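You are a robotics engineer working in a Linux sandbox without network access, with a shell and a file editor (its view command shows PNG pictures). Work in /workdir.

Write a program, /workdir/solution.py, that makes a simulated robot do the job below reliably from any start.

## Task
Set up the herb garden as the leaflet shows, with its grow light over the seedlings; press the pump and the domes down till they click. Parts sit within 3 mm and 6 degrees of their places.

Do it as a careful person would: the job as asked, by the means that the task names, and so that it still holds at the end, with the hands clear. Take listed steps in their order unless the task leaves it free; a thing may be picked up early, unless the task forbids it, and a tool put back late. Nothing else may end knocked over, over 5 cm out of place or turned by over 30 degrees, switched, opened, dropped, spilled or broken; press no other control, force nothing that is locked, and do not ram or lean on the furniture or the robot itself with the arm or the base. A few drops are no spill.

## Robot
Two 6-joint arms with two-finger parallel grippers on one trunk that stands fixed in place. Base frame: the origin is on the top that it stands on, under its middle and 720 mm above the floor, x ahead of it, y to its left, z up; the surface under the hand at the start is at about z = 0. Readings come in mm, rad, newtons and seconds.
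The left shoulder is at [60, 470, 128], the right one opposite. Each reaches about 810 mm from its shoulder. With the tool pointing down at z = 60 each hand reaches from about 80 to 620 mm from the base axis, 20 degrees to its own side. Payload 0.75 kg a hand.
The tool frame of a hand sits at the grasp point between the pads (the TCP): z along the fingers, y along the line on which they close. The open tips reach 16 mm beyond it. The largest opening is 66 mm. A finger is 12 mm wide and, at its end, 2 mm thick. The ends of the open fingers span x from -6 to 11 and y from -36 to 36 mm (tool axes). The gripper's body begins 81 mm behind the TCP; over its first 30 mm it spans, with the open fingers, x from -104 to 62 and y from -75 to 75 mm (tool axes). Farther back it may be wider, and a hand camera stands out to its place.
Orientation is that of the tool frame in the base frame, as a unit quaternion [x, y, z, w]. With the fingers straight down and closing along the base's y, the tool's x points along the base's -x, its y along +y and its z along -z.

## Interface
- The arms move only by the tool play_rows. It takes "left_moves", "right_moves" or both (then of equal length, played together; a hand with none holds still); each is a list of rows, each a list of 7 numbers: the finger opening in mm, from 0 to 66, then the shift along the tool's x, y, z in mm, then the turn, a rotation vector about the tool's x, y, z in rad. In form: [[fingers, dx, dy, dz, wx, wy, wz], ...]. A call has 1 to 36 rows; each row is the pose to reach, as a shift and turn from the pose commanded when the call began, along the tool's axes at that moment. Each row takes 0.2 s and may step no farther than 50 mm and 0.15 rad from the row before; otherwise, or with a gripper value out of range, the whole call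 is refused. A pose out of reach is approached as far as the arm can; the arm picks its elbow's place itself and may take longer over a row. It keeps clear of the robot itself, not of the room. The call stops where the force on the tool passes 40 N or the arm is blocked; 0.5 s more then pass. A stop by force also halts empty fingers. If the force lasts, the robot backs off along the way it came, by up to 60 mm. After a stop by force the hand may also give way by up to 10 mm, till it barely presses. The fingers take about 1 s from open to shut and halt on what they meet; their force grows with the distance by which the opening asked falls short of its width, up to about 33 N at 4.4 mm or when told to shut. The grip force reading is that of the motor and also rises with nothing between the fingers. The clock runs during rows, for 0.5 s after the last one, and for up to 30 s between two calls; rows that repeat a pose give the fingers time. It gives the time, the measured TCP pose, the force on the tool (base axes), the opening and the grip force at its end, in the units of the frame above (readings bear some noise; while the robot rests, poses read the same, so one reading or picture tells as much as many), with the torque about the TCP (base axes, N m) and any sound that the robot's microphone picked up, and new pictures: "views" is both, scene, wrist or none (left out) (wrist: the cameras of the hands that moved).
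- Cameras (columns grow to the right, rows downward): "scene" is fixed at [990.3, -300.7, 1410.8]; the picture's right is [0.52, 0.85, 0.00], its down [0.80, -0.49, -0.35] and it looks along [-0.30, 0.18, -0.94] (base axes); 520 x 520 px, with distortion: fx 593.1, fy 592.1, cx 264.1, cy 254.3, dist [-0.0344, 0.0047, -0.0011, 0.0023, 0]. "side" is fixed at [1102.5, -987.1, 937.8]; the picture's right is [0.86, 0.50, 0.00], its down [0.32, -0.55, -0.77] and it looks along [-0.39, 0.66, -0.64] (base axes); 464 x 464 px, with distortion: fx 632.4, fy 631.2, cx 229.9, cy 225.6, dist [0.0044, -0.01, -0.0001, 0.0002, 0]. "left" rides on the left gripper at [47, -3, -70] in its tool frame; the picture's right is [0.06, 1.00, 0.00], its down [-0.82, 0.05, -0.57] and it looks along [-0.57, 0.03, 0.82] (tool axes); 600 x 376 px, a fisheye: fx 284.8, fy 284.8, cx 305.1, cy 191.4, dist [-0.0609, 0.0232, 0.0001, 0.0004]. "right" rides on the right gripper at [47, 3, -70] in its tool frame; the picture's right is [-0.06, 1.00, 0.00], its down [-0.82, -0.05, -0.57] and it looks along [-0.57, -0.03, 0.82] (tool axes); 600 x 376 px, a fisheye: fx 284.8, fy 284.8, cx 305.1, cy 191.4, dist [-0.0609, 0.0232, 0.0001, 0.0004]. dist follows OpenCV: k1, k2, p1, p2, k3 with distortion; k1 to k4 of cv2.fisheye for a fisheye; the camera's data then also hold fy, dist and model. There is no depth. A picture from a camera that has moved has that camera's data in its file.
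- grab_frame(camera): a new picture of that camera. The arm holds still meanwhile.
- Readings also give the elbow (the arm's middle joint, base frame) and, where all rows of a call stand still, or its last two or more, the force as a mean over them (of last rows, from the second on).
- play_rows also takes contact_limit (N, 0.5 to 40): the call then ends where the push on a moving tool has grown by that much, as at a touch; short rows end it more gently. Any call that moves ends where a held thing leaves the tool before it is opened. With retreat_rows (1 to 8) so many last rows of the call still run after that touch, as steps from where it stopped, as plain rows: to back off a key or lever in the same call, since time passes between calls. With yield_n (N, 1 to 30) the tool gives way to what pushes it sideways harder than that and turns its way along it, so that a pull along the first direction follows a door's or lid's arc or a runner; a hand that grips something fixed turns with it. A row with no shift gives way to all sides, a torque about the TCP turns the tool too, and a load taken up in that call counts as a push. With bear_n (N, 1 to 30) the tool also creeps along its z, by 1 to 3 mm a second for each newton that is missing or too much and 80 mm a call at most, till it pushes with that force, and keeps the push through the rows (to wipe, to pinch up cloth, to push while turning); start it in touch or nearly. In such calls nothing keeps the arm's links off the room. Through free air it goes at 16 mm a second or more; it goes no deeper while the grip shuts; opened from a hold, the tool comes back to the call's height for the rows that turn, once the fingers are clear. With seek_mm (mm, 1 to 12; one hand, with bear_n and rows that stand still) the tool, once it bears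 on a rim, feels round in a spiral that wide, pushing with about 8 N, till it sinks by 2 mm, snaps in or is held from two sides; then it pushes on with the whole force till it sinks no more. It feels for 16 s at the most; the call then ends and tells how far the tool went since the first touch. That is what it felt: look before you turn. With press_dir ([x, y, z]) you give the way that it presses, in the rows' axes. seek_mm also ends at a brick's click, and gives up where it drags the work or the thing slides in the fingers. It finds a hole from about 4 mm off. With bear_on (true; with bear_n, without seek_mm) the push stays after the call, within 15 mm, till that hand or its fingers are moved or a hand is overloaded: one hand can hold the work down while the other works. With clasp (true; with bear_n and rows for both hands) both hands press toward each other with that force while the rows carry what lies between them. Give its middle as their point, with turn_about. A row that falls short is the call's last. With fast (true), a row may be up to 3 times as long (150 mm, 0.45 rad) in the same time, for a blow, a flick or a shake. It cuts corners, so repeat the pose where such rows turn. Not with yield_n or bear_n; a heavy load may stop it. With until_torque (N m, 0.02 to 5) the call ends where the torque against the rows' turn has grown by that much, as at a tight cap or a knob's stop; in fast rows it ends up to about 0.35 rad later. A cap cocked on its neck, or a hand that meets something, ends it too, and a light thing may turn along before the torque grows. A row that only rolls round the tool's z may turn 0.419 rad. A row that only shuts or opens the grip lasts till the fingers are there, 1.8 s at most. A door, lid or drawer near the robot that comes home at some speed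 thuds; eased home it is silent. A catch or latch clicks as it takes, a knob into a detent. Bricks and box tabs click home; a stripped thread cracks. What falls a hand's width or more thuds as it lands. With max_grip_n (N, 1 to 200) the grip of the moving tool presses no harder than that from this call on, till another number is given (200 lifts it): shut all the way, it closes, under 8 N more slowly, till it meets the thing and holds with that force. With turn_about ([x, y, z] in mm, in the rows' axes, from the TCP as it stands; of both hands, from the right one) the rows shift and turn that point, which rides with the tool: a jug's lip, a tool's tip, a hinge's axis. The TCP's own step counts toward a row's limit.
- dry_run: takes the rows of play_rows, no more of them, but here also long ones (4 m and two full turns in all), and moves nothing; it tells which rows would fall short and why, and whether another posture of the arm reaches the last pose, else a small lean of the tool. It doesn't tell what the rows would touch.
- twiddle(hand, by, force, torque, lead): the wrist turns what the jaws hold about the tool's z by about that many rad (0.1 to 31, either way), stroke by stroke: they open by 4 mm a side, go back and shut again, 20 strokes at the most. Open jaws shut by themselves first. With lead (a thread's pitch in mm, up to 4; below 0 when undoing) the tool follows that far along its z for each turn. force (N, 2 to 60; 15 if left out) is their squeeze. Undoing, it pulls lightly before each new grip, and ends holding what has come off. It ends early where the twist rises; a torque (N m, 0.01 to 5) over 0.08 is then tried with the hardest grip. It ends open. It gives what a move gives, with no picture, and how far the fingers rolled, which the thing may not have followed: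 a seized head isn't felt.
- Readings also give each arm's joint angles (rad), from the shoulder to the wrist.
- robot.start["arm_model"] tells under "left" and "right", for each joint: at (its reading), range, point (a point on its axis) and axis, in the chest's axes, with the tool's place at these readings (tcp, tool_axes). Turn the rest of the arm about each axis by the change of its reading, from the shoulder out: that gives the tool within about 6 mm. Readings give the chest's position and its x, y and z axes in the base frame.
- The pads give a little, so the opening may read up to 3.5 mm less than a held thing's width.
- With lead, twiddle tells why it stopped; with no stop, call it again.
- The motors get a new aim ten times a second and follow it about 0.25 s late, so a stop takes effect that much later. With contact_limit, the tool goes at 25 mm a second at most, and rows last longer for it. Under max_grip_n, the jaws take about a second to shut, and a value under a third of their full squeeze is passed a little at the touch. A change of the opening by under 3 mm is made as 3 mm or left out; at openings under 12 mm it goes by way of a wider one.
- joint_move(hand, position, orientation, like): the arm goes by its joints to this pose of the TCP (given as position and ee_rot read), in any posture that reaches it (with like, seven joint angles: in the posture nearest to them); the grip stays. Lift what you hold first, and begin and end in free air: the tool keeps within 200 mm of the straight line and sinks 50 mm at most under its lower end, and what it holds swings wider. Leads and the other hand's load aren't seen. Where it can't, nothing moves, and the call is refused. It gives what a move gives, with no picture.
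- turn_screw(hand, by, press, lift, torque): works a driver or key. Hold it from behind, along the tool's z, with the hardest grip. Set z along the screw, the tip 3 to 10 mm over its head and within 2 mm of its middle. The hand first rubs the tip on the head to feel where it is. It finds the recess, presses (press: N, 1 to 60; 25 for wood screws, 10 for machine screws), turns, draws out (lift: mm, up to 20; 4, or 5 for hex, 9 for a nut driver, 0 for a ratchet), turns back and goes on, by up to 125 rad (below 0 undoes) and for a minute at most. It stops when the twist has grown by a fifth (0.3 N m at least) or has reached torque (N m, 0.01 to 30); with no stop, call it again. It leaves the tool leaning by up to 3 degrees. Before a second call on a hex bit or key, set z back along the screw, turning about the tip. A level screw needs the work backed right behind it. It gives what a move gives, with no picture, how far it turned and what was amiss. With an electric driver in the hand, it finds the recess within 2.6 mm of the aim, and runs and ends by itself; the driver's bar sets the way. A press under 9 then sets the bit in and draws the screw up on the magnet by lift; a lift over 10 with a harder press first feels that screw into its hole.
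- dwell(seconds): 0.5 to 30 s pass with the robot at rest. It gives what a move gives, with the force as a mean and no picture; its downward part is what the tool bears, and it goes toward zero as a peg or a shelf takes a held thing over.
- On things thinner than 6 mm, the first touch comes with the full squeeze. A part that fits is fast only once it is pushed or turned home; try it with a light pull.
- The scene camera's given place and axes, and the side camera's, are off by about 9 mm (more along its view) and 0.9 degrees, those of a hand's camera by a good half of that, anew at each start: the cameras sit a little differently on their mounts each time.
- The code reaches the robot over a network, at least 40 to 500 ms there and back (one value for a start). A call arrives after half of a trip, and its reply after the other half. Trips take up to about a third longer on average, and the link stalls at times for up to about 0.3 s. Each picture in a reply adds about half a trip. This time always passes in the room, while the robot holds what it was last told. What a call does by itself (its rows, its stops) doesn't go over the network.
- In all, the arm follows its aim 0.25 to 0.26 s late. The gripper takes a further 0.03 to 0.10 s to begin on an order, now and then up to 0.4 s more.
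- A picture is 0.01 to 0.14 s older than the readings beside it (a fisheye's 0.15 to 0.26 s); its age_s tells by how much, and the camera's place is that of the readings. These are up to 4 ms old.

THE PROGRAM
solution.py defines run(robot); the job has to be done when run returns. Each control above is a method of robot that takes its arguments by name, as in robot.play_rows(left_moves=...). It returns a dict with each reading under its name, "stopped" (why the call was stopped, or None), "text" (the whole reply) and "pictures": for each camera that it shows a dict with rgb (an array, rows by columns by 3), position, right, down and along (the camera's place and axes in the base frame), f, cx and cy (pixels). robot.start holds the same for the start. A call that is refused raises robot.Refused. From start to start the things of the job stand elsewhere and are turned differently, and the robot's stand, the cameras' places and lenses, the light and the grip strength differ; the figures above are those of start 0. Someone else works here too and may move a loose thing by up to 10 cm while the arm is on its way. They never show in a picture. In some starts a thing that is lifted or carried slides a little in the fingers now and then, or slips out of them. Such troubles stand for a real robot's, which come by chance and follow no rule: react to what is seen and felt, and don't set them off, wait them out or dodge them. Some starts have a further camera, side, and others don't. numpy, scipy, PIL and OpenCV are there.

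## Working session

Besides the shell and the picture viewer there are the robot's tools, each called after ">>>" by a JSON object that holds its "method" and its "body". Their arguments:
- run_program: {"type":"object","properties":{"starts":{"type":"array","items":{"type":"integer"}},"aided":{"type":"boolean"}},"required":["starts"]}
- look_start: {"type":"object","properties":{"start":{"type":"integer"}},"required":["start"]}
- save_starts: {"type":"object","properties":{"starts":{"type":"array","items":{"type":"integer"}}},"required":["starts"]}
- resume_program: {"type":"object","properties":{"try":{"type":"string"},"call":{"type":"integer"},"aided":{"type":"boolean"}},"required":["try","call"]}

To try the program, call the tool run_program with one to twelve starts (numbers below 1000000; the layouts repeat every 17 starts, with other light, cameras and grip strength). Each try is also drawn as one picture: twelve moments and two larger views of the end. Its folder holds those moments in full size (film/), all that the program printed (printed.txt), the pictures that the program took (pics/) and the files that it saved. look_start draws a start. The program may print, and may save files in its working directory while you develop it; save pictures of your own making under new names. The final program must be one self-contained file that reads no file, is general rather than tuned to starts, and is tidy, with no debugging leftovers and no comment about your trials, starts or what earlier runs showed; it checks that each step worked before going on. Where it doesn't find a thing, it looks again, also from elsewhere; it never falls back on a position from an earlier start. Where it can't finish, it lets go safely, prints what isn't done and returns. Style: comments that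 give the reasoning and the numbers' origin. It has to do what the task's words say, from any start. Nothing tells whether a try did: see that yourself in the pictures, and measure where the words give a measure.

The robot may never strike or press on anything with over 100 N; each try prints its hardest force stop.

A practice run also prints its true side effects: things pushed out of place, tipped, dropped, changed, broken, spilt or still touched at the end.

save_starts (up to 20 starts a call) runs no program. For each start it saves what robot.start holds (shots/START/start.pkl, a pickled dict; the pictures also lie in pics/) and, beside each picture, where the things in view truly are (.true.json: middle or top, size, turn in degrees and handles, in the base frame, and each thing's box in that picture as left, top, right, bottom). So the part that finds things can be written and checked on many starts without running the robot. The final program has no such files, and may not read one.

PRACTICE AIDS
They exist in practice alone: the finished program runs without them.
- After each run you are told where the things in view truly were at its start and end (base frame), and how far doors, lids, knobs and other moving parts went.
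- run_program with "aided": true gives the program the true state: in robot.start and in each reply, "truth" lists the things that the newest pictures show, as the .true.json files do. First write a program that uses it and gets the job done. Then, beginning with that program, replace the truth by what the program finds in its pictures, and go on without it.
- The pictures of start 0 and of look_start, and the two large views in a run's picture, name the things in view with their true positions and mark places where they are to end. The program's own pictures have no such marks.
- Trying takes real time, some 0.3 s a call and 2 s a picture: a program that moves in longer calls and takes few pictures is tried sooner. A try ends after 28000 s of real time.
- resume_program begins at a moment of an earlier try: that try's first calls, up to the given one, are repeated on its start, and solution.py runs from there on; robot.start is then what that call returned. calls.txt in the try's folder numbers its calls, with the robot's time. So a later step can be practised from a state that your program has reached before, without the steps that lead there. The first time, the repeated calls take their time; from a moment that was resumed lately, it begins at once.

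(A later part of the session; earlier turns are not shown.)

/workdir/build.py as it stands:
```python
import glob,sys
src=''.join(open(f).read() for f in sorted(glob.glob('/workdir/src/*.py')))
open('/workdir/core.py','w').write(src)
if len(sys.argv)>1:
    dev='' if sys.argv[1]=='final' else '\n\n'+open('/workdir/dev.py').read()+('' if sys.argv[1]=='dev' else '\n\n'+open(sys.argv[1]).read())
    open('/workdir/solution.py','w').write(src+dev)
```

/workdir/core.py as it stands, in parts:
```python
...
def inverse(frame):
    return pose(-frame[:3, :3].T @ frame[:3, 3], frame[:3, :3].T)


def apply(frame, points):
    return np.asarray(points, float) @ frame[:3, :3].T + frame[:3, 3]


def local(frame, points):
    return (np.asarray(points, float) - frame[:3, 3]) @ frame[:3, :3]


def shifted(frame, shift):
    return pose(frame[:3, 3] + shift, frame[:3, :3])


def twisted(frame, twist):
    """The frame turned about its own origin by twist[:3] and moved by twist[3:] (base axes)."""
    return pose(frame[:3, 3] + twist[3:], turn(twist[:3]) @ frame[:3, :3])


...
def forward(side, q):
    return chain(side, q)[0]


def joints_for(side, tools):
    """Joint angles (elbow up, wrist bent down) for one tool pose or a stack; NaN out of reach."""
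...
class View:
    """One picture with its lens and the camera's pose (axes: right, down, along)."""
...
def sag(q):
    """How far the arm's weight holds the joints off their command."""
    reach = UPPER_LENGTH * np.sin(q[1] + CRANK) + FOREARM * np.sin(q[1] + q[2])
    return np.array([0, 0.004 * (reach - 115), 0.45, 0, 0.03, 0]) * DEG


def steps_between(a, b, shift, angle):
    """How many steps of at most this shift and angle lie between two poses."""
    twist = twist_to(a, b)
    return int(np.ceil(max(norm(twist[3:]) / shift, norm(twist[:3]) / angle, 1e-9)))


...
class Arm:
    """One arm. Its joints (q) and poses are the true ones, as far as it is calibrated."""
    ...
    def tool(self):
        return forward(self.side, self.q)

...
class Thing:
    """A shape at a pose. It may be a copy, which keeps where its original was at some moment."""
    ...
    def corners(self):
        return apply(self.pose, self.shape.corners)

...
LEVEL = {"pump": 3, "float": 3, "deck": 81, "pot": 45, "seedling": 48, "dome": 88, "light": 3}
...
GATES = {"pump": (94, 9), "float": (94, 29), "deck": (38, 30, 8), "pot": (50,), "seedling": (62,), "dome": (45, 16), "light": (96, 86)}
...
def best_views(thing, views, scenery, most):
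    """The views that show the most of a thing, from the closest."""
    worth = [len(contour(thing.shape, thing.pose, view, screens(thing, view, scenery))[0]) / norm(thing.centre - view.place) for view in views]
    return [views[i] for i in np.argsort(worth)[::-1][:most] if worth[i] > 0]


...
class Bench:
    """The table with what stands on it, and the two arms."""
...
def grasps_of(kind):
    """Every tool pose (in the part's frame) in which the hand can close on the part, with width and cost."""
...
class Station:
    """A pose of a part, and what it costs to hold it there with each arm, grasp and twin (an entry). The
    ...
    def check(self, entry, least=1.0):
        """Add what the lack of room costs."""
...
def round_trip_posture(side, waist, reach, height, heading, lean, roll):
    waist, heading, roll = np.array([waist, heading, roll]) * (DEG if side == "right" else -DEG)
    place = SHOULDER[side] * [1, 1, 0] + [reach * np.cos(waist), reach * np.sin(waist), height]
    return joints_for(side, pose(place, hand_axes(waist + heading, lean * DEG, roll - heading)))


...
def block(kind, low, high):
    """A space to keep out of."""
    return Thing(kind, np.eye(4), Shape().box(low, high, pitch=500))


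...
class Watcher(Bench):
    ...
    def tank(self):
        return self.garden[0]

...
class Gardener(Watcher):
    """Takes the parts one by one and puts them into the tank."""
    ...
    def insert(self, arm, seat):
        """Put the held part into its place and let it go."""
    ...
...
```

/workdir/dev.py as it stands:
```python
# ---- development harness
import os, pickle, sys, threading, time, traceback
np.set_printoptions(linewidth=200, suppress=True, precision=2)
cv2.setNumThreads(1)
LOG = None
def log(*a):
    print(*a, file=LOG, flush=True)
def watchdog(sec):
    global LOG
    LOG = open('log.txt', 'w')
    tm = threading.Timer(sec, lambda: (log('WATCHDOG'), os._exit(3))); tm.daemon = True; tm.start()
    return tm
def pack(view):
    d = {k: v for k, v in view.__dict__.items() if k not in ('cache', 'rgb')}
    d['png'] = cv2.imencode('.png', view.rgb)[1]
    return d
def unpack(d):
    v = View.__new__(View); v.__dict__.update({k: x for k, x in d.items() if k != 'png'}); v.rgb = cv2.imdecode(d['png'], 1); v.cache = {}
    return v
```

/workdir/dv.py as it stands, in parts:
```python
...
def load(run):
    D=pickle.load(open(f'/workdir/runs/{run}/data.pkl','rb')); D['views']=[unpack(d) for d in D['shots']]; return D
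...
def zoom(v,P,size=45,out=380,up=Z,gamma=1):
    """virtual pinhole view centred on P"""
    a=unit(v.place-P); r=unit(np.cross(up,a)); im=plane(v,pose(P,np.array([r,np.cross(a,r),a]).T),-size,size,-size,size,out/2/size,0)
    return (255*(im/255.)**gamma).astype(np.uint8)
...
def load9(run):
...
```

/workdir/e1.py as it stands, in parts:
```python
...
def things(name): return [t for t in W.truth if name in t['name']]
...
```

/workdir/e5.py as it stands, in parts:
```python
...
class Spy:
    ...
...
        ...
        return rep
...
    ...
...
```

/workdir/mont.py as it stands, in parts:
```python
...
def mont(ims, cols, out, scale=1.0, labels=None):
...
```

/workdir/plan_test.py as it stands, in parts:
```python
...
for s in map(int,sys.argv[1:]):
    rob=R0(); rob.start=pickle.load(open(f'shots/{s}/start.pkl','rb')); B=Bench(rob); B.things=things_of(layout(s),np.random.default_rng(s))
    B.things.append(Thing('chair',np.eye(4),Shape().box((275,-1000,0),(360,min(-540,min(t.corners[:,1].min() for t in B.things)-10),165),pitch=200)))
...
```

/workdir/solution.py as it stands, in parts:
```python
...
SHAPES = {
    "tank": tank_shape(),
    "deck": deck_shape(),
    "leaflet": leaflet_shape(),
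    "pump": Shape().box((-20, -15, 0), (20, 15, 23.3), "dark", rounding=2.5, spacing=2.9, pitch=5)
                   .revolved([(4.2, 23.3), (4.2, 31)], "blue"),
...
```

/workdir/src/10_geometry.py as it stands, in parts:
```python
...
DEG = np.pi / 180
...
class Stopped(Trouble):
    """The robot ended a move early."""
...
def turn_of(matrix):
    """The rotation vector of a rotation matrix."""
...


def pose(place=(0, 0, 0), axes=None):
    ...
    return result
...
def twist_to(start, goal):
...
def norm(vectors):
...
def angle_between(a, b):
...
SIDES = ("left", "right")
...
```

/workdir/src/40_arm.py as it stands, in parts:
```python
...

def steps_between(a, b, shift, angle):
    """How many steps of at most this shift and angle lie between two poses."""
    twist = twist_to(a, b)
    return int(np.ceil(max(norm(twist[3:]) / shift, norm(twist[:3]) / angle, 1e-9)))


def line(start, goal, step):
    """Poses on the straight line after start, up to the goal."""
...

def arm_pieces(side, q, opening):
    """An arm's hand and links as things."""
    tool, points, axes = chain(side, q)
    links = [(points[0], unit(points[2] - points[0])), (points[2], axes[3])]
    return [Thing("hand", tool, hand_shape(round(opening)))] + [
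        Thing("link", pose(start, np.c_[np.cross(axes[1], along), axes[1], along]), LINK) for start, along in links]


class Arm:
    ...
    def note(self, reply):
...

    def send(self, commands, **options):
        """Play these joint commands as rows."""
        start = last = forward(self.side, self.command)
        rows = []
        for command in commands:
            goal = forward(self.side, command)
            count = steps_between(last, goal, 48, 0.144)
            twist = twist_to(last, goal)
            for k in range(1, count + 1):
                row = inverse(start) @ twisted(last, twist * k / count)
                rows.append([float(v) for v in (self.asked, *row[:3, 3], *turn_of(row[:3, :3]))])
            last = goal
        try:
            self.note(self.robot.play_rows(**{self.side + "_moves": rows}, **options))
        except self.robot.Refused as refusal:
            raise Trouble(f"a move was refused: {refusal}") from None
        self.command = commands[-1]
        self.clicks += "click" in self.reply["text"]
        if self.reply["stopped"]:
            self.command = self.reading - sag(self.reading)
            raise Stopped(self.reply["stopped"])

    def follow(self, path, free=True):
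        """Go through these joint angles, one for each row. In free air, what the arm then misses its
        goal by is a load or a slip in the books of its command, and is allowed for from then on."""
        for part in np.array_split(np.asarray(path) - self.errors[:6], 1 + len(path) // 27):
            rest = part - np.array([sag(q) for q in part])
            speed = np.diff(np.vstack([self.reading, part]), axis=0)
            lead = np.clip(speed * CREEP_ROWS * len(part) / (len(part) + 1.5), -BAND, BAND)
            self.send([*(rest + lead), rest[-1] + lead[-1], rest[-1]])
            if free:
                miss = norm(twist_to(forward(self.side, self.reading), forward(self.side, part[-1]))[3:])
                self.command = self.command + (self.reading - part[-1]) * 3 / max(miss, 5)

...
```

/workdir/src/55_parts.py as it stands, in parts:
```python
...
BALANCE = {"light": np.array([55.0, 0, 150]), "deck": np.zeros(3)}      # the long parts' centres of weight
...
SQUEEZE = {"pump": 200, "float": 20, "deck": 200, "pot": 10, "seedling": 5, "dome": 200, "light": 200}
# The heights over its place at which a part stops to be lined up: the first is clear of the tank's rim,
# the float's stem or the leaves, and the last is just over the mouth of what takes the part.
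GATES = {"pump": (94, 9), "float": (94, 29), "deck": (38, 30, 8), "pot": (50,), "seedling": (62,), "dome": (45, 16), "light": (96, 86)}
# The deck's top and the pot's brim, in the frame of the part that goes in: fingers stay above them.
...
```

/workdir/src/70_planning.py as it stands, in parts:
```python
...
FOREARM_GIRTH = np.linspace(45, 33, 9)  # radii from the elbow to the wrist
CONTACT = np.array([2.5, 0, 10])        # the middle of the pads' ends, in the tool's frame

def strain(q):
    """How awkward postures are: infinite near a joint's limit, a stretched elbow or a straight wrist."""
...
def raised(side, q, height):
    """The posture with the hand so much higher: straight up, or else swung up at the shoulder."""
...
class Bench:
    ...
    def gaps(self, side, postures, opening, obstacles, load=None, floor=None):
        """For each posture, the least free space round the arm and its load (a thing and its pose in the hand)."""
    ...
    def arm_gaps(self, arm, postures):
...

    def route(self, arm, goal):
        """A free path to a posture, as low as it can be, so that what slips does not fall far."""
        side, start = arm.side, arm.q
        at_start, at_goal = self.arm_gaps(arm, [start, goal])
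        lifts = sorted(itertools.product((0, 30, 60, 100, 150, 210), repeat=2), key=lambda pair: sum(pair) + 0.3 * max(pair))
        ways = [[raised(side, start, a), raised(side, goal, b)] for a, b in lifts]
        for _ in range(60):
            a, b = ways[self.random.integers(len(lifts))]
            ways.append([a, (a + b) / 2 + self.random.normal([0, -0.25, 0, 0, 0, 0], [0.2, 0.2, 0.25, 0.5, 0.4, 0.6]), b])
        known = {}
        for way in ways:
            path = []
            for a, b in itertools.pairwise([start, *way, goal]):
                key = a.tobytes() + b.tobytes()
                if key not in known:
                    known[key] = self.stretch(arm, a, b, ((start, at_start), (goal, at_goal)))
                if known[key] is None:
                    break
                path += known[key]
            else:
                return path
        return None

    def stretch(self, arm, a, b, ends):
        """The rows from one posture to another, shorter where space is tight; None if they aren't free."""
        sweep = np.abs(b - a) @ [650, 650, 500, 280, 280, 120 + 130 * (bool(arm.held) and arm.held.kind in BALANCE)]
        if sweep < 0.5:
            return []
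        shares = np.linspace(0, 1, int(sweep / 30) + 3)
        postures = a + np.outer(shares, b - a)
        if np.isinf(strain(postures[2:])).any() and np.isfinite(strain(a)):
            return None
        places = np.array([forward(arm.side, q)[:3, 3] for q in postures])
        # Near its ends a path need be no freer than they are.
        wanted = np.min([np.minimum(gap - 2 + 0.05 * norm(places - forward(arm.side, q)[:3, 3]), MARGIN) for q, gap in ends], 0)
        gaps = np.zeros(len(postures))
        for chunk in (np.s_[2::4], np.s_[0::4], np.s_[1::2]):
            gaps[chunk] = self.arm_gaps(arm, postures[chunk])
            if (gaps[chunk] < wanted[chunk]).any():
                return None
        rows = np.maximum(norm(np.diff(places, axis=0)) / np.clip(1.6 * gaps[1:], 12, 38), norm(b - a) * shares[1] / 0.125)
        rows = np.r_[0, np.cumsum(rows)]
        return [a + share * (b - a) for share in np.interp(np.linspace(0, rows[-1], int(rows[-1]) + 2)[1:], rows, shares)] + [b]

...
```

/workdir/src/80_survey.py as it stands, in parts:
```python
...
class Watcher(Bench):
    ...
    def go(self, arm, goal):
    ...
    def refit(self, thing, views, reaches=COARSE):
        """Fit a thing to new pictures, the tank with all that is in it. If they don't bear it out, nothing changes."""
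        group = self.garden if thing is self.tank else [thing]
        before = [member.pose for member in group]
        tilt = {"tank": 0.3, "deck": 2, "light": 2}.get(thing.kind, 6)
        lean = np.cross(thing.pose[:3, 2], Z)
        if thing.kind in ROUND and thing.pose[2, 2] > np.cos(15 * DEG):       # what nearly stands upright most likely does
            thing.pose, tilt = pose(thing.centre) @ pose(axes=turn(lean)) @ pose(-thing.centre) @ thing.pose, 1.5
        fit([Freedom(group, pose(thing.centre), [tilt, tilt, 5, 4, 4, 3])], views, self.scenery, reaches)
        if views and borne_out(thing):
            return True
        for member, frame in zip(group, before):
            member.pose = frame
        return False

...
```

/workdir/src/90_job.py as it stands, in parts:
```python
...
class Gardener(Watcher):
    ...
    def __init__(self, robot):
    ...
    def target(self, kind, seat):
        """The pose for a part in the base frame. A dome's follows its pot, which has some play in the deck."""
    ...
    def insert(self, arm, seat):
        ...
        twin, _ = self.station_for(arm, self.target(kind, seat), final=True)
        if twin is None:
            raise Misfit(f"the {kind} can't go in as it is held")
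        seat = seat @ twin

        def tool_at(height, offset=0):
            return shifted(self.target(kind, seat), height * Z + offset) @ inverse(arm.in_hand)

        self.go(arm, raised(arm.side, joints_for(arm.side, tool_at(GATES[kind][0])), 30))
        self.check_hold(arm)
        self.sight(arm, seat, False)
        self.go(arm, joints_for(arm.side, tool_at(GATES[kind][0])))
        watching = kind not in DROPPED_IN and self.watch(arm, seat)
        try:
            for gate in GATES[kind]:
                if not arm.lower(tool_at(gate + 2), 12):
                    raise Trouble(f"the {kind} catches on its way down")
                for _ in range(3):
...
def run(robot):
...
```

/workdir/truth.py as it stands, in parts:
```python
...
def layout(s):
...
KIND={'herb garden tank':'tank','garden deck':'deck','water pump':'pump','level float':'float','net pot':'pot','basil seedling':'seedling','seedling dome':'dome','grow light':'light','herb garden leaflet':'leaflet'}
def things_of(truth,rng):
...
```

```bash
            part = self.begun = next((thing for thing in loose[:-1] if self.plan(thing, seat)), loose[-1])
            try:
                if self.bring(part, seat):
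                    self.seated(next(arm for arm in self.arms.values() if arm is self.measured_by), part)
                    return
            except Lost:
                raise
            except Trouble as trouble:
                print(f"{trouble}; trying again")
                self.recover(part, trouble)
        raise Trouble(f"the {kind} could not be put in")

    def work(self):
        """The leaflet's steps, in their order."""
        self.begun = None
        self.survey()
        for kind, place in (("float", TUBE), ("pump", 0 * X), ("deck", 0 * X)):
            self.install(kind, pose(place + LEVEL[kind] * Z))
        for kind in ("pot", "seedling", "dome"):
            # The hole furthest from the parts comes first, so that no part is carried over another.
            supply = np.mean([thing.centre for thing in self.things if thing.kind == kind], 0)
            for x in sorted(HOLES, key=lambda x: -norm(apply(self.tank.pose, x * X) - supply)):
                self.install(kind, pose(x * X + LEVEL[kind] * Z))
        self.install("light", pose(SOCKET + LEVEL["light"] * Z))
        for arm in self.arms.values():
            self.park(arm)


def run(robot):
    gardener = Gardener(robot)
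    try:
        gardener.work()
    except Trouble as trouble:
        print("Not finished:", trouble)
E
python3 - <<'E'
p='/workdir/src/10_geometry.py'; s=open(p).read()
s=s.replace("import functools\nimport itertools\n","import contextlib\nimport functools\nimport itertools\nimport types\n")
s=s.replace('''class Stopped(Trouble):
    """The robot ended a move early."""
''','''class Stopped(Trouble):
    """The robot ended a move early."""


class Misfit(Trouble):
    """A part doesn't go in as it is held."""


class Lost(Trouble):
    """A thing is nowhere to be seen."""
''')
open(p,'w').write(s)
E
cat > e5.py <<'E'
import copy, json, re
STATE=dict(calls=0,n=0,depth=0,t=0.0)
RESUME=None   # path of a checkpoint
STOP_AFTER=99
class Spy:
    def __init__(s,robot): s.r=robot; s.start=robot.start; s.Refused=robot.Refused; s.truth={}
    def _done(s,rep):
        STATE['calls']+=1; STATE['t']=rep.get('time_s',STATE['t'])
        if rep.get('truth'): s.truth=rep['truth']
        return rep
    def grab_frame(s,**k): return s._done(s.r.grab_frame(**k))
    def play_rows(s,**k):
        rep=s._done(s.r.play_rows(**k))
        extra=[l for l in rep['text'].split('\n') if not re.match(r'(time_s|left_|right_|chest)',l) and l.strip()]
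        if extra or rep['stopped']: L('  REPLY',rep['stopped'],extra)
        return rep
def L(*a): log('%4d %4.0f'%(STATE['calls'],STATE['t']),' '*STATE['depth']+' '.join(map(str,a)))
def brief(a):
    if isinstance(a,Arm): return a.side[0].upper()
    if isinstance(a,Thing): return '%s%s'%(a.kind,a.centre.round(1))
    if isinstance(a,np.ndarray): return str(a[:3,3].round(1)) if a.shape==(4,4) else str(a.round(1)) if a.size<7 else '..'
    if isinstance(a,View): return 'v%d'%a.n
    if isinstance(a,(list,tuple)): return '['+' '.join(map(brief,a))+']'
    if isinstance(a,(float,np.floating)): return '%.2f'%a
    return str(a) if isinstance(a,(int,str,bool,np.bool_,Exception,type(None))) else '?'
def traced(cls,name,after=None,enter=True):
    f=getattr(cls,name)
    def g(self,*a,**k):
        if enter: L(name,*map(brief,a))
        STATE['depth']+=1
        try: r=f(self,*a,**k)
        except Exception as e: L('!!',name,repr(e)); raise
        finally: STATE['depth']-=1
        if after: L('='+name,after(self,r,*a))
        return r
    setattr(cls,name,g)
def light_view(v):
    d={k:x for k,x in v.__dict__.items() if k not in('cache','rgb','cover')}
    d['cover']=[(c.kind,c.pose,getattr(c.shape,'key',None),id(c.original)) for c in v.cover]
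    return d
_hs=hand_shape
def hand_shape(o,whole=True):
    s=_hs(o,whole); s.key=(o,whole); return s
_fit=fit
def fit(freedoms,views,scenery,reaches,slack=0.7):
    things=list({t:0 for f in freedoms for t in f.things}); before={t:t.pose for t in things+scenery}
    r=_fit(freedoms,views,scenery,reaches,slack)
    if STATE.get('quiet'): return r
    STATE['n']+=1
    with open('fits.pkl','ab') as f:
        pickle.dump(dict(n=STATE['n'],calls=STATE['calls'],views=[light_view(v) for v in views],things={id(t):(t.kind,p,t.pose) for t,p in before.items()},scenery=[id(t) for t in scenery],
            freedoms=[([id(t) for t in fr.things],fr.pivot,fr.spread) for fr in freedoms],reaches=reaches,slack=slack,cams=r,truth=STATE['spy'].truth),f)
    heads=list({fr.things[0]:0 for fr in freedoms})
    L('fit#%d'%STATE['n'],[v.n for v in views],' | '.join('%s %.2f%s d%s r%s'%(t.kind,t.support,np.round(t.supports,1),(t.centre-apply(before[t],t.middle)).round(1),(twist_to(before[t],t.pose)[:3]/DEG).round(1)) for t in heads))
    return r
_search=search
def search(kind,volume,scenery):
    STATE['quiet']=True
    try: t=_search(kind,volume,scenery)
    finally: STATE['quiet']=False
    L('search',kind,t and '%s %.2f up %.2f'%(t.centre.round(),t.support,t.pose[2,2])); return t
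_look=Watcher.look
def look(self,arm):
    v=_look(self,arm); v.n=STATE['calls']; os.makedirs('v',exist_ok=True); cv2.imwrite('v/%d.png'%v.n,v.rgb[...,::-1]); return v
Watcher.look=look
def off(G,part,seat):
    F=inverse(G.tank.pose@seat)@part.pose
    return 'off %s tilt %s'%(F[:3,3].round(1),(turn_of(F[:3,:3])/DEG).round(1))
for n in 'survey inspect find_again bring set_down hand_over insert recover measure_garden'.split(): traced(Gardener,n)
traced(Gardener,'grip',lambda G,r,arm,part,g,w:'opening %.1f lean %.0f'%(arm.opening,angle_between(arm.tool[:3,2],-Z)/DEG))
traced(Gardener,'plan',lambda G,r,*a:brief(r),False)
traced(Gardener,'watch',lambda G,r,*a:r,False)
traced(Gardener,'sight',lambda G,r,arm,seat,w:off(G,arm.held,seat)+' w %.1f'%arm.opening,False)
traced(Gardener,'seat_home',lambda G,r,arm,goal,gate:'%s left %s'%(r,(arm.tool[:3,3]-goal[:3,3]).round(1)))
traced(Gardener,'seated',lambda G,r,arm,part:'%s %s'%(r,off(G,part,G.seats[part])))
traced(Arm,'lower',lambda A,r,goal,st:'%s %s F%s'%(r,(A.tool[:3,3]-goal[:3,3]).round(1),A.reply[A.side+'_ft_force']),False)
traced(Arm,'push',lambda A,r,q,p,f:'%s %s F%s'%(f[2],(A.tool[:3,3]).round(1),A.reply[A.side+'_ft_force']),False)
_install=Gardener.install
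def install(self,kind,seat):
    k=STATE['step']=STATE.get('step',0)+1
    if k<STATE.get('skip',0): return
    if k>STOP_AFTER: raise Trouble('dev stop')
    r=self.robot; self.robot=None; keep=[(a,a.reply) for a in self.arms.values()]
    for a in self.arms.values(): a.robot=None; a.reply={}
    def dump(o): return ('T',id(o))
    pickle.dump(dict(G=self.__dict__,calls=STATE['calls'],step=k),open('cp%d.pkl'%k,'wb'))
    self.robot=r
    for a,rep in keep: a.robot=r; a.reply=rep
    L('######## step',k,kind,'cpu %.0f'%time.process_time()); _install(self,kind,seat)
Gardener.install=install
class Unp(pickle.Unpickler):
    def find_class(s,m,n): return globals()[n] if n in('Thing','Shape','Arm','View') else super().find_class(m,n)
def run(robot):
    tm=watchdog(5400); spy=STATE['spy']=Spy(robot)
    if __name__ not in sys.modules:
        m=types.ModuleType(__name__); m.__dict__.update(globals()); sys.modules[__name__]=m
    try:
        if RESUME:
            C=Unp(open(RESUME,'rb')).load(); G=Gardener.__new__(Gardener); G.__dict__.update(C['G']); G.robot=spy
            for t in G.things:
                if t.kind in SHAPES: t.__init__(t.kind,t.pose)
            for a in G.arms.values(): a.robot=spy
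            STATE.update(calls=C['calls'],skip=C['step']); G.survey=lambda:None
        else: G=Gardener(spy)
        G.work(); print('DONE')
    except Exception as e:
        log(traceback.format_exc()); print('END',repr(e)[:100])
    L('cpu',time.process_time())
    tm.cancel()
E
python3 build.py e5.py; python3 -c "import solution"
```

```text
(no output)
```

```bash
cd /workdir; cat > mock.py <<'E'
# logic test: kinematic arms, perfect vision
import sys,io
from truth import layout,KIND
src=open('core.py').read(); exec(src); exec(open('dev.py').read())
import inspect as _i, truth as _t
exec(_i.getsource(_t.things_of))
rng=np.random.default_rng(1)
def fit(freedoms,views,scenery,reaches,slack=0.7):
    for f in freedoms:
        for t in f.things: t.support=1; t.supports=[1]*len(views)
    g=freedoms[-1]
    if len(g.things)==1 and g.things[0].kind in LEVEL and not hasattr(g.things[0],'noised'+str(g.spread[4])):
        t=g.things[0]; setattr(t,'noised'+str(g.spread[4]),1); t.pose=g.pivot@twisted(np.eye(4),rng.normal(size=6)*np.minimum(g.spread,[.02]*3+[1]*3)*.7)@inverse(g.pivot)@t.pose
    return [v.pose for v in views]
presence=lambda *a:1
_lookv=View
exec(open('e5.py').read().split('_fit=fit')[0])
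exec('def off'+open('e5.py').read().split('def off')[1].split('_install=')[0])
class R0:
    class Refused(Exception): pass
    def grab_frame(s,camera): STATE['calls']+=1; s.pics+=1; return s.start
def send(self,commands,**o):
    STATE['calls']+=1; assert np.isfinite(commands).all()
    last=forward(self.side,self.command); n=0
    for c in commands: g=forward(self.side,c); n+=steps_between(last,g,48,.144); last=g
    assert n<=36,n
    STATE['t']+=n*.2+.5
    self.command=commands[-1]; q=self.command+sag(self.command+sag(self.command))
    if self.held:
        F=forward(self.side,q)@self.in_hand; loc=local(G.tank.pose,F[:3,3]); ins=abs(loc[0])<150 and abs(loc[1])<50
        d=LEVEL[self.held.kind]-F[2,3] if ins else -apply(F,self.held.shape.corners)[:,2].min()
        if d>0 and STATE.get('low'): q=joints_for(self.side,shifted(forward(self.side,q),d*Z))
    self.reading=q; self.opening=self.asked if self.asked>0 else self.width-1
    if self.held: self.held.pose=self.tool@self.in_hand
Arm.send=send
_lower=Arm.lower
def lower(s,*a):
    STATE['low']=1; r=_lower(s,*a); STATE['low']=0; return r
Arm.lower=lower
def push(s,q,p,f): s.clicks+=f[2]<-12
Arm.push=push
_inst=Gardener.install
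def install(s,k,seat): L('########',k); _inst(s,k,seat)
Gardener.install=install
View.n=0
for s in map(int,sys.argv[1:]):
    LOG=open(f'/tmp/mock{s}.txt','w'); STATE.update(calls=0,t=0,depth=0)
    rob=R0(); rob.pics=0; rob.start=pickle.load(open(f'shots/{s}/start.pkl','rb')); G=Gardener(rob); t0=time.process_time()
    def survey():
        G.things=things_of(layout(s),np.random.default_rng(s)); G.garden=[t for t in G.things if t.kind=='tank']
        G.things.append(block('chair',(275,-1100,-50),(362,min(-520,min(t.corners[:,1].min() for t in G.things))+8,165)))
        for a in G.arms.values(): a.reading=round_trip_posture(a.side,5,330,270,0,10,0); a.command=a.reading-sag(a.reading)
    G.survey=survey
    try: G.work(); r='done'
    except Exception as e: r=repr(e); log(traceback.format_exc())
    print(s,r,'in',len(G.garden),'calls',STATE['calls'],'pics',rob.pics,'t %.0f cpu %.0f'%(STATE['t'],time.process_time()-t0),flush=True)
E
timeout 500 python3 mock.py 0; tail -30 /tmp/mock0.txt
```

```text
0 AssertionError(37) in 1 calls 8 pics 3 t 15 cpu 1
   0    0  =plan [R [[ -4.7  -1.2 102.9] 7.20] None 3.40]
   0    0  measure_garden R
   0    0   inspect R tank[465. -40.  43.]
   4   10  grip R float[ 570. -290.   61.] [ -4.7  -1.2 102.9] 7.20
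   5   11   inspect R float[ 570. -290.   61.]
   8   15    !! inspect AssertionError(37)
   8   15   !! grip AssertionError(37)
   8   15  !! bring AssertionError(37)
Traceback (most recent call last):
  File "/workdir/mock.py", line 54, in <module>
    try: G.work(); r='done'
         ~~~~~~^^
  File "<string>", line 2041, in work
  File "/workdir/mock.py", line 43, in install
    def install(s,k,seat): L('########',k); _inst(s,k,seat)
                                            ~~~~~^^^^^^^^^^
  File "<string>", line 2026, in install
  File "<string>", line 31, in g
  File "<string>", line 1997, in bring
  File "<string>", line 31, in g
  File "<string>", line 1779, in grip
  File "<string>", line 31, in g
  File "<string>", line 1688, in inspect
  File "<string>", line 1610, in study
  File "<string>", line 483, in follow
  File "/workdir/mock.py", line 26, in send
    assert n<=36,n
           ^^^^^
AssertionError: 37
```

```bash
cd /workdir; python3 - <<'E'
p='src/40_arm.py'; s=open(p).read()
a=s.index("    def send("); b=s.index("    def follow(")
s=s[:a]+'''    def send(self, commands, **options):
        """Play these joint commands as rows, within the limits for a row and for a call."""
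        poses = [forward(self.side, self.command)]
        for command in commands:
            poses += list(line(poses[-1], forward(self.side, command), 48, 0.144))
        self.command = commands[-1]
        for first in range(1, len(poses), 36):
            rows = [[float(value) for value in (self.asked, *row[:3, 3], *turn_of(row[:3, :3]))]
                    for row in inverse(poses[first - 1]) @ poses[first:first + 36]]
            try:
                self.note(self.robot.play_rows(**{self.side + "_moves": rows}, **options))
                stopped = self.reply["stopped"]
                self.clicks += "click" in self.reply["text"]
            except self.robot.Refused as refusal:
                stopped = f"a move was refused: {refusal}"
            if stopped:
                self.command = self.reading - sag(self.reading)
                raise Stopped(stopped)

'''+s[b:]
a=s.index("def steps_between"); b=s.index("def arm_pieces")
s=s[:a]+'''def line(start, goal, shift, angle=None):
    """Poses on the straight line after start, up to the goal, in steps of at most this shift and angle."""
    twist = twist_to(start, goal)
    count = int(np.ceil(max(norm(twist[3:]) / shift, norm(twist[:3]) / (angle or shift / 300), 1e-9)))
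    return np.array([twisted(start, twist * k / count) for k in range(1, count + 1)])


'''+s[b:]
open(p,'w').write(s)
p='src/70_planning.py'; s=open(p).read()
s=s.replace("""        places = np.array([forward(arm.side, q)[:3, 3] for q in postures])
""","""        tools = np.array([forward(arm.side, q) for q in postures])
        places = tools[:, :3, 3]
""")
s=s.replace("""        rows = np.maximum(norm(np.diff(places, axis=0)) / np.clip(1.6 * gaps[1:], 12, 38), norm(b - a) * shares[1] / 0.125)
""","""        turns = norm(np.diff(tools[:, :3, :3], axis=0).reshape(-1, 9)) / np.sqrt(2)
        rows = np.maximum(norm(np.diff(places, axis=0)) / np.clip(1.6 * gaps[1:], 12, 38), turns / 0.125)
""")
open(p,'w').write(s)
p='mock.py'; s=open(p).read()
s=s.replace("n+=steps_between(last,g,48,.144)","n+=len(line(last,g,48,.144))").replace("    assert n<=36,n\n","")
open(p,'w').write(s)
E
python3 build.py; timeout 550 python3 mock.py 0; tail -12 /tmp/mock0.txt
```

```text
0 done in 14 calls 550 pics 155 t 807 cpu 18
 520  766   =watch False
 521  767   =lower True [-0. -0.  0.] F[-0.8, 0.3, -0.6]
 522  767   =sight off [ 0. -0. 98.] tilt [-0. -0. -0.] w 16.0
 524  769   =lower True [-0. -0.  0.] F[-0.8, 0.3, -0.6]
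 525  769   =sight off [ 0. -0. 88.] tilt [-0. -0. -0.] w 16.0
 526  770   seat_home R [465.2 -99.1 208.5] 86
 530  775    =lower True [-0. -0.  0.] F[-0.8, 0.3, -0.6]
 538  785    =lower True [-0. -0.  0.] F[-0.8, 0.3, -0.6]
 542  790    =lower False [-0.  -0.   9.5] F[-0.8, 0.3, -0.6]
 542  790   =seat_home True left [-0.  -0.  -0.5]
 544  792 seated R light[466.  -54.3 110. ]
 549  804 =seated True off [-2.5  1.4  2.3] tilt [ 0.6  1.2 -0.3]
```

```bash
cd /workdir; (timeout 560 python3 mock.py 1 2 3 4 5 6 7 8 > /tmp/m1.txt &  timeout 560 python3 mock.py 9 10 11 12 13 14 15 16 > /tmp/m2.txt; wait); cat /tmp/m1.txt /tmp/m2.txt; for s in $(seq 0 16); do echo -n "$s: "; grep -o "=watch [TF]" /tmp/mock$s.txt | cut -c8 | tr -d '\n'; echo; done
```

```text
1 done in 14 calls 615 pics 170 t 933 cpu 18
no way to take the pump; trying again
no way to take the pump; trying again
no way to take the pump; trying again
no way to take the pump; trying again
no way to take the pump; trying again
no way to take the pump; trying again
no way to take the pump; trying again
no way to take the pump; trying again
no way to take the pump; trying again
no way to take the pump; trying again
2 Trouble('the pump could not be put in') in 2 calls 53 pics 15 t 77 cpu 27
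the right arm can't get clear; trying again
3 Trouble("the right arm can't get clear") in 3 calls 187 pics 46 t 308 cpu 5
no free way for the right arm; trying again
4 done in 14 calls 683 pics 187 t 1025 cpu 28
no free way for the left arm; trying again
5 done in 14 calls 662 pics 182 t 996 cpu 29
no way to take the pump; trying again
no way to take the pump; trying again
no way to take the pump; trying again
no way to take the pump; trying again
no way to take the pump; trying again
no way to take the pump; trying again
no way to take the pump; trying again
no way to take the pump; trying again
no way to take the pump; trying again
no way to take the pump; trying again
6 Trouble('the pump could not be put in') in 2 calls 54 pics 15 t 81 cpu 22
no free way for the right arm; trying again
7 done in 14 calls 685 pics 187 t 1038 cpu 27
8 done in 14 calls 633 pics 176 t 943 cpu 28
9 done in 14 calls 592 pics 166 t 868 cpu 22
the dome lies otherwise than it seemed; trying again
10 done in 14 calls 663 pics 182 t 1001 cpu 24
the dome lies otherwise than it seemed; trying again
11 done in 14 calls 621 pics 174 t 916 cpu 20
no free way for the right arm; trying again
the left arm can't get clear; trying again
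12 IndexError('list index out of range') in 14 calls 662 pics 183 t 1009 cpu 33
13 done in 14 calls 600 pics 167 t 884 cpu 17
14 done in 14 calls 642 pics 179 t 969 cpu 26
no way to take the pump; trying again
no way to take the pump; trying again
no way to take the pump; trying again
no way to take the pump; trying again
no way to take the pump; trying again
no way to take the pump; trying again
no way to take the pump; trying again
no way to take the pump; trying again
no way to take the pump; trying again
no way to take the pump; trying again
15 Trouble('the pump could not be put in') in 2 calls 54 pics 15 t 78 cpu 24
no way to take the pump; trying again
no way to take the pump; trying again
no way to take the pump; trying again
no way to take the pump; trying again
no way to take the pump; trying again
no way to take the pump; trying again
no way to take the pump; trying again
no way to take the pump; trying again
no way to take the pump; trying again
no way to take the pump; trying again
16 Trouble('the pump could not be put in') in 2 calls 53 pics 15 t 76 cpu 23
0: TTTTTTF
1: TTTTTTT
2: T
3: TT
4: TTTTTTT
5: TTTTTTT
6: T
7: TTTTTTT
8: TTTTTTF
9: TFTTTTF
10: TTTTTTT
11: TTTTTTT
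12: TTTTTTT
13: TTTTTTF
14: TTTTTTT
15: T
16: T
```

```bash
cd /workdir; for s in 3 4 5 7 12; do echo == $s; grep -B6 -m2 '!! ' /tmp/mock$s.txt | cut -c1-170 | head -12; done; cat > /tmp/t4.py <<'E'
import sys; sys.path.insert(0,'/workdir')
from truth import *
class R0: pass
for s in (2,6,15,16):
    rob=R0(); rob.start=pickle.load(open(f'shots/{s}/start.pkl','rb')); B=Bench(rob); B.things=things_of(layout(s),np.random.default_rng(s))
    K=lambda k:[t for t in B.things if t.kind==k]; tank=K('tank')[0]
    p=K('pump')[0]; G=grasps_of('pump'); F=tank.pose@pose(3*Z); print(s,tank.centre)
    for rise in (20,94):
        GATES['pump']=(rise,9); e=Station(B,p,F,G,True); n=np.isfinite(e.costs).sum(); ok=[]
        for en in zip(*np.nonzero(np.isfinite(e.costs))):
            e.check(en)
            if np.isfinite(e.costs[en]): ok.append('%s%.0f/%.0f:%.1f'%(SIDES[en[0]][0],angle_between(e.tools[en[1:]][:3,2],-Z)/DEG,G[1][en[1]],e.costs[en]))
        print('  ',rise,n,ok)
E
python3 /tmp/t4.py
```

```text
== 3
 158  255   inspect R deck[ 411. -224.   26.]
 168  270  =grip opening 4.6 lean 23
 170  271  hand_over R [512.9 -35.8 308.7] [111.   -2.5  26.5] 5.60
 173  282   grip L deck[502.2 -33.9 307.2] [111.   -2.5  26.5] 5.60
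 174  282    inspect L deck[502.2 -33.9 307.2]
 185  305   =grip opening 4.6 lean 98
 187  308   !! hand_over Trouble("the right arm can't get clear")
 187  308  !! bring Trouble("the right arm can't get clear")
== 4
 575  856  grip L light[462. 397.  17.] [ 57.5 -11.5 205. ] ?
 576  857   inspect L light[462. 397.  17.]
 587  874  =grip opening 16.0 lean 1
 589  876  hand_over L [525.   82.8 461.2] [  0.    6.4 145.8] ?
 591  880   grip R light[408.3  71.3 363.1] [  0.    6.4 145.8] ?
 592  881    inspect R light[408.3  71.3 363.1]
 596  889    !! grip Trouble('no free way for the right arm')
 596  889   !! hand_over Trouble('no free way for the right arm')
== 5
 344  526 bring seedling[650. 419.  19.] [-68.   0.  48.]
 344  526  =plan [L [[-9.3  2.5 51.8] 38.20] None 7.41]
 345  530  measure_garden L
 345  530   inspect L tank[479.  87.  43.]
 349  538  grip L seedling[650. 419.  19.] [-9.3  2.5 51.8] 38.20
 350  539   inspect L seedling[650. 419.  19.]
 354  548   !! grip Trouble('no free way for the left arm')
 354  548  !! bring Trouble('no free way for the left arm')
== 7
 574  859  grip L light[462. 390.  17.] [ 57.5 -11.5 205. ] ?
 575  860   inspect L light[462. 390.  17.]
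 586  878  =grip opening 16.0 lean 1
 588  880  hand_over L [525.   82.8 461.2] [  0.    6.4 145.8] ?
 590  885   grip R light[408.3  71.3 363.1] [  0.    6.4 145.8] ?
 591  885    inspect R light[408.3  71.3 363.1]
 595  894    !! grip Trouble('no free way for the right arm')
 595  894   !! hand_over Trouble('no free way for the right arm')
== 12
 562  862  grip L light[462. 282.  17.] [  0.  -11.5 147.5] ?
 563  863   inspect L light[462. 282.  17.]
 573  877  =grip opening 16.0 lean 1
 575  878  hand_over L [394.4  16.2 398. ] [ 57.5   0.  211. ] ?
 577  882   grip R light[346.5 101.6 280.6] [ 57.5   0.  211. ] ?
 578  883    inspect R light[346.5 101.6 280.6]
 582  891    !! grip Trouble('no free way for the right arm')
 582  891   !! hand_over Trouble('no free way for the right arm')
2 [501. -32.  43.]
   20 272 ['r23/30:1.2', 'r23/30:1.2', 'r23/30:1.2', 'r23/30:1.2']
   94 244 []
6 [497. -10.  43.]
   20 240 ['r23/30:1.5', 'r23/30:1.5', 'r23/30:1.4', 'r23/30:1.4']
   94 208 []
15 [494. -20.  43.]
   20 260 ['l23/30:1.3', 'l23/30:1.3', 'l23/30:1.3', 'l23/30:1.3', 'r23/30:2.0', 'r23/30:2.0', 'r15/40:2.1', 'r15/40:2.1', 'r23/30:2.0', 'r23/30:2.0', 'r15/40:2.6', 'r15/40:2.6']
   94 228 []
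16 [501.  31.  43.]
   20 250 ['l23/30:1.7', 'l23/30:1.7', 'l15/40:2.0', 'l15/40:2.0', 'l23/30:1.7', 'l23/30:1.7', 'l15/40:2.5', 'l15/40:2.5']
   94 228 []
```

```bash
cd /workdir; python3 - <<'E'
from truth import *
for s in range(17):
    print(s,[(KIND[t['name']],t['tilt'],t['foot_top_z'],t['size']) for t in layout(s) if t['name'] in KIND and 0<t['tilt']<45 or (t['name']=='seedling dome' and t['centre'][2]<38)])
E
cat > /tmp/t3.py <<'E'
import sys; sys.path.insert(0,'/workdir')
from truth import *
D,V=load9('009_start10'); V=V[:34]
ims=[]
for P in ([634,456,33],[470,345,37]):
    t=Thing('dome',pose(np.array(P)-[0,0,31])); ims+=[zoom(v,np.array(P,float),50,300) for v in best_views(t,V,[],4)]
mont(ims,4,'/workdir/view/a.png')
E
python3 /tmp/t3.py
```

```text
0 [('dome', 9, [-1.0, 70.0], [55.0, 52.0, 61.0])]
1 [('pump', 18, [0.0, 45.0], [40.0, 30.0, 31.0])]
2 [('deck', 4, [4.0, 45.0], [241.0, 107.0, 22.0]), ('pump', 21, [0.0, 40.0], [40.0, 30.0, 31.0])]
3 []
4 [('deck', 4, [0.0, 40.0], [241.0, 107.0, 22.0])]
5 []
6 []
7 [('deck', 5, [0.0, 46.0], [241.0, 107.0, 22.0]), ('dome', 10, [-1.0, 71.0], [55.0, 52.0, 61.0])]
8 [('deck', 8, [4.0, 41.0], [241.0, 107.0, 22.0])]
9 []
10 [('deck', 6, [0.0, 47.0], [241.0, 107.0, 22.0]), ('dome', 12, [-2.0, 72.0], [55.0, 52.0, 61.0])]
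11 [('dome', 13, [-2.0, 74.0], [55.0, 52.0, 61.0])]
12 [('deck', 4, [1.0, 41.0], [241.0, 107.0, 22.0]), ('dome', 15, [-3.0, 75.0], [55.0, 52.0, 61.0])]
13 [('deck', 7, [2.0, 45.0], [241.0, 107.0, 22.0])]
14 [('deck', 6, [0.0, 47.0], [241.0, 107.0, 22.0]), ('pump', 12, [0.0, 40.0], [40.0, 30.0, 31.0]), ('dome', 12, [0.0, 71.0], [55.0, 52.0, 61.0])]
15 [('deck', 6, [0.0, 46.0], [241.0, 107.0, 22.0])]
16 []
```

View /workdir/view/a.png

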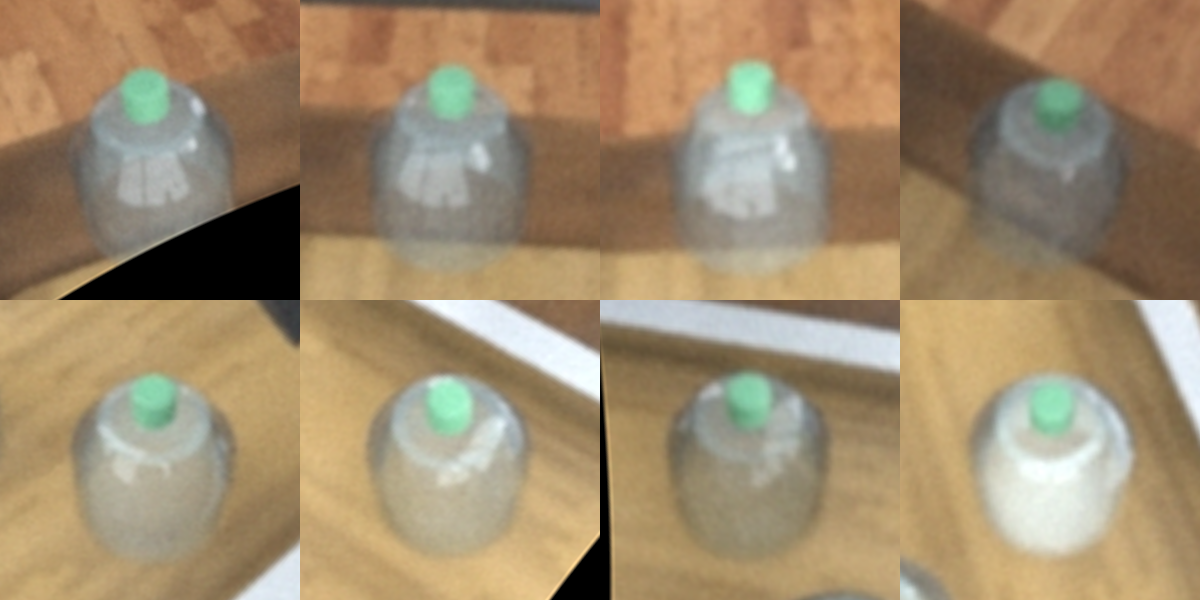

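```bash
cd /workdir; python3 - <<'E'
p='src/70_planning.py'; s=open(p).read()
a=s.index("    def route("); b=s.index("    def stretch(")
s=s[:a]+'''    def route(self, arm, goal):
        """A free path to a posture, or None. Low and plain ways come first, so that what slips does not fall far."""
        side, start, known = arm.side, arm.q, {}
        ends = list(zip((start, goal), self.arm_gaps(arm, [start, goal])))

        def rows(way):
            path = []
            for a, b in itertools.pairwise(way):
                key = a.tobytes() + b.tobytes()
                if key not in known:
                    known[key] = self.stretch(arm, a, b, ends)
                if known[key] is None:
                    return None
                path += known[key]
            return path

        for a, b in sorted(itertools.product((0, 30, 60, 100, 150, 210), repeat=2), key=lambda pair: sum(pair) + 0.3 * max(pair)):
            path = rows([start, raised(side, start, a), raised(side, goal, b), goal])
            if path is not None:
                return path
        # Else a tree of random steps grows from either end, till the two see each other.
        trees = [[[start]], [[goal]]]
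        for step in range(500):
            tree, other = trees[step % 2], trees[1 - step % 2]
            way = tree[int(len(tree) * self.random.random() ** 0.5)]
            if self.random.random() < 4 / (step / 10 + 5):
                tool = forward(side, way[-1])
                new = joints_for(side, shifted(tool, self.random.uniform(0, 90) * Z - self.random.uniform(0, 120) * tool[:3, 2]))
            else:
                new = way[-1] + self.random.random() * (0.5 * (other[-1][-1] - way[-1]) + self.random.normal(0, [0.3, 0.3, 0.4, 0.6, 0.5, 0.8]))
            if np.isinf(strain(new)) or rows([way[-1], new]) is None:
                continue
            tree.append(way + [new])
            nearest = min(other, key=lambda branch: np.abs(branch[-1] - new) @ SWEEP)
            if rows([new, nearest[-1]]) is not None:
                way = (tree[-1] + nearest[::-1])[::-1 if step % 2 else 1]
                for i in range(len(way) - 2, 0, -1):
                    if rows([way[i - 1], way[i + 1]]) is not None:
                        del way[i]
                return rows(way)
        return None

'''+s[b:]
s=s.replace("""        sweep = np.abs(b - a) @ [650, 650, 500, 280, 280, 120 + 130 * (bool(arm.held) and arm.held.kind in BALANCE)]
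""","""        sweep = np.abs(b - a) @ SWEEP * (1.5 if arm.held and arm.held.kind in BALANCE else 1)
""")
s=s.replace("""        if np.isinf(strain(postures[2:])).any() and np.isfinite(strain(a)):
            return None
""","")
s=s.replace("""CONTACT = np.array""","""SWEEP = np.array([650, 650, 500, 280, 280, 130])       # how far from each joint's axis the arm reaches
CONTACT = np.array""")
s=s.replace("""        for chunk in (np.s_[2::4], np.s_[0::4], np.s_[1::2]):""","""        for chunk in (np.s_[2::4], np.s_[0::4], np.s_[1::2]):       # most ways fail at the first few postures""")
open(p,'w').write(s)
p='src/55_parts.py'; s=open(p).read()
s=s.replace('''the first is clear of the tank's rim,
# the float's stem or the leaves, and the last is just over the mouth of what takes the part.''','''the first is clear of what takes it,
# with the float's stem or the leaves, and the last is just over the mouth.''').replace('"pump": (94, 9), "float": (94, 29)','"pump": (22, 9), "float": (40, 29)')
open(p,'w').write(s)
p='src/80_survey.py'; s=open(p).read()
s=s.replace("np.cos(15 * DEG):  ","np.cos(5 * DEG):  ")
open(p,'w').write(s)
p='src/90_job.py'; s=open(p).read()
s=s.replace("""        self.go(arm, raised(arm.side, joints_for(arm.side, tool_at(GATES[kind][0])), 30))
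""","""        # A first look is taken from over the whole garden, in case that has been moved.
        top = max(thing.corners[:, 2].max() for thing in self.garden) - self.target(kind, seat)[2, 3]
        self.go(arm, raised(arm.side, joints_for(arm.side, tool_at(GATES[kind][0])), top + 20 - GATES[kind][0]))
""")
open(p,'w').write(s)
E
python3 build.py; (timeout 560 python3 mock.py 0 1 2 3 4 5 6 7 8 > /tmp/m1.txt &  timeout 560 python3 mock.py 9 10 11 12 13 14 15 16 > /tmp/m2.txt; wait); cat /tmp/m1.txt /tmp/m2.txt | uniq; for s in $(seq 0 16); do echo -n "$s:"; grep -o "=watch [TF]" /tmp/mock$s.txt | cut -c8 | tr -d '\n'; echo -n " "; done
```

```text
0 done in 14 calls 542 pics 158 t 806 cpu 20
1 done in 14 calls 605 pics 170 t 920 cpu 19
2 done in 14 calls 562 pics 160 t 813 cpu 16
3 done in 14 calls 645 pics 177 t 1006 cpu 22
4 done in 14 calls 629 pics 173 t 951 cpu 21
5 done in 14 calls 635 pics 177 t 944 cpu 24
6 done in 14 calls 572 pics 167 t 838 cpu 18
7 done in 14 calls 638 pics 177 t 939 cpu 23
8 done in 14 calls 637 pics 177 t 973 cpu 25
9 done in 14 calls 585 pics 169 t 848 cpu 23
10 done in 14 calls 645 pics 180 t 978 cpu 22
11 done in 14 calls 602 pics 172 t 874 cpu 17
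12 done in 14 calls 625 pics 177 t 955 cpu 25
13 done in 14 calls 590 pics 167 t 860 cpu 17
14 done in 14 calls 629 pics 176 t 937 cpu 25
the pump can't go in as it is held; trying again
15 done in 14 calls 562 pics 160 t 825 cpu 16
16 done in 14 calls 586 pics 166 t 879 cpu 18
0:TTTTTTT 1:TTTTTTT 2:TTTTTTF 3:TTTTTTF 4:TFTTTTF 5:TFTTTTT 6:TTTTTTT 7:TFTTTTT 8:TFTTTTT 9:TFTTTTT 10:TTTTTTT 11:TTTTTTT 12:TTTTTTT 13:TTTTTTF 14:TFTTTTT 15:TTTTTTF 16:TTTTTTF 
```

```bash
cd /workdir; python3 - <<'E'
p='e5.py'; s=open(p).read()
s=s.replace("""    def dump(o): return ('T',id(o))
    pickle.dump(dict(G=self.__dict__,calls=STATE['calls'],step=k),open('cp%d.pkl'%k,'wb'))
""","""    with open('cp%d.pkl'%k,'wb') as f: Pk(f).dump(dict(G={n:x for n,x in self.__dict__.items() if n!='survey'},calls=STATE['calls'],step=k))
""")
a=s.index("class Unp"); b=s.index("def run(")
s=s[:a]+"""class Pk(pickle.Pickler):
    def reducer_override(s,o): return (eval,(o.__name__,)) if isinstance(o,type) and o.__name__ in('Thing','Shape','Arm','View') else NotImplemented
"""+s[b:]
s=s.replace("""    if __name__ not in sys.modules:
        m=types.ModuleType(__name__); m.__dict__.update(globals()); sys.modules[__name__]=m
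""","").replace("Unp(open(RESUME,'rb')).load()","pickle.load(open(RESUME,'rb'))")
s=s.replace("t.__init__(t.kind,t.pose)","t.shape=SHAPES[t.kind]")
open(p,'w').write(s)
E
python3 build.py e5.py; cd /tmp; python3 - <<'E'
import sys; sys.path.insert(0,'/workdir')
g={}; exec(open('/workdir/solution.py').read()+'''
import io
f=io.BytesIO(); Pk(f).dump([Thing('pot',np.eye(4))]); print(pickle.loads(f.getvalue()))
''',g)
E
```

```text
[<Thing object at 0x7f5f0fe51e50>]
```

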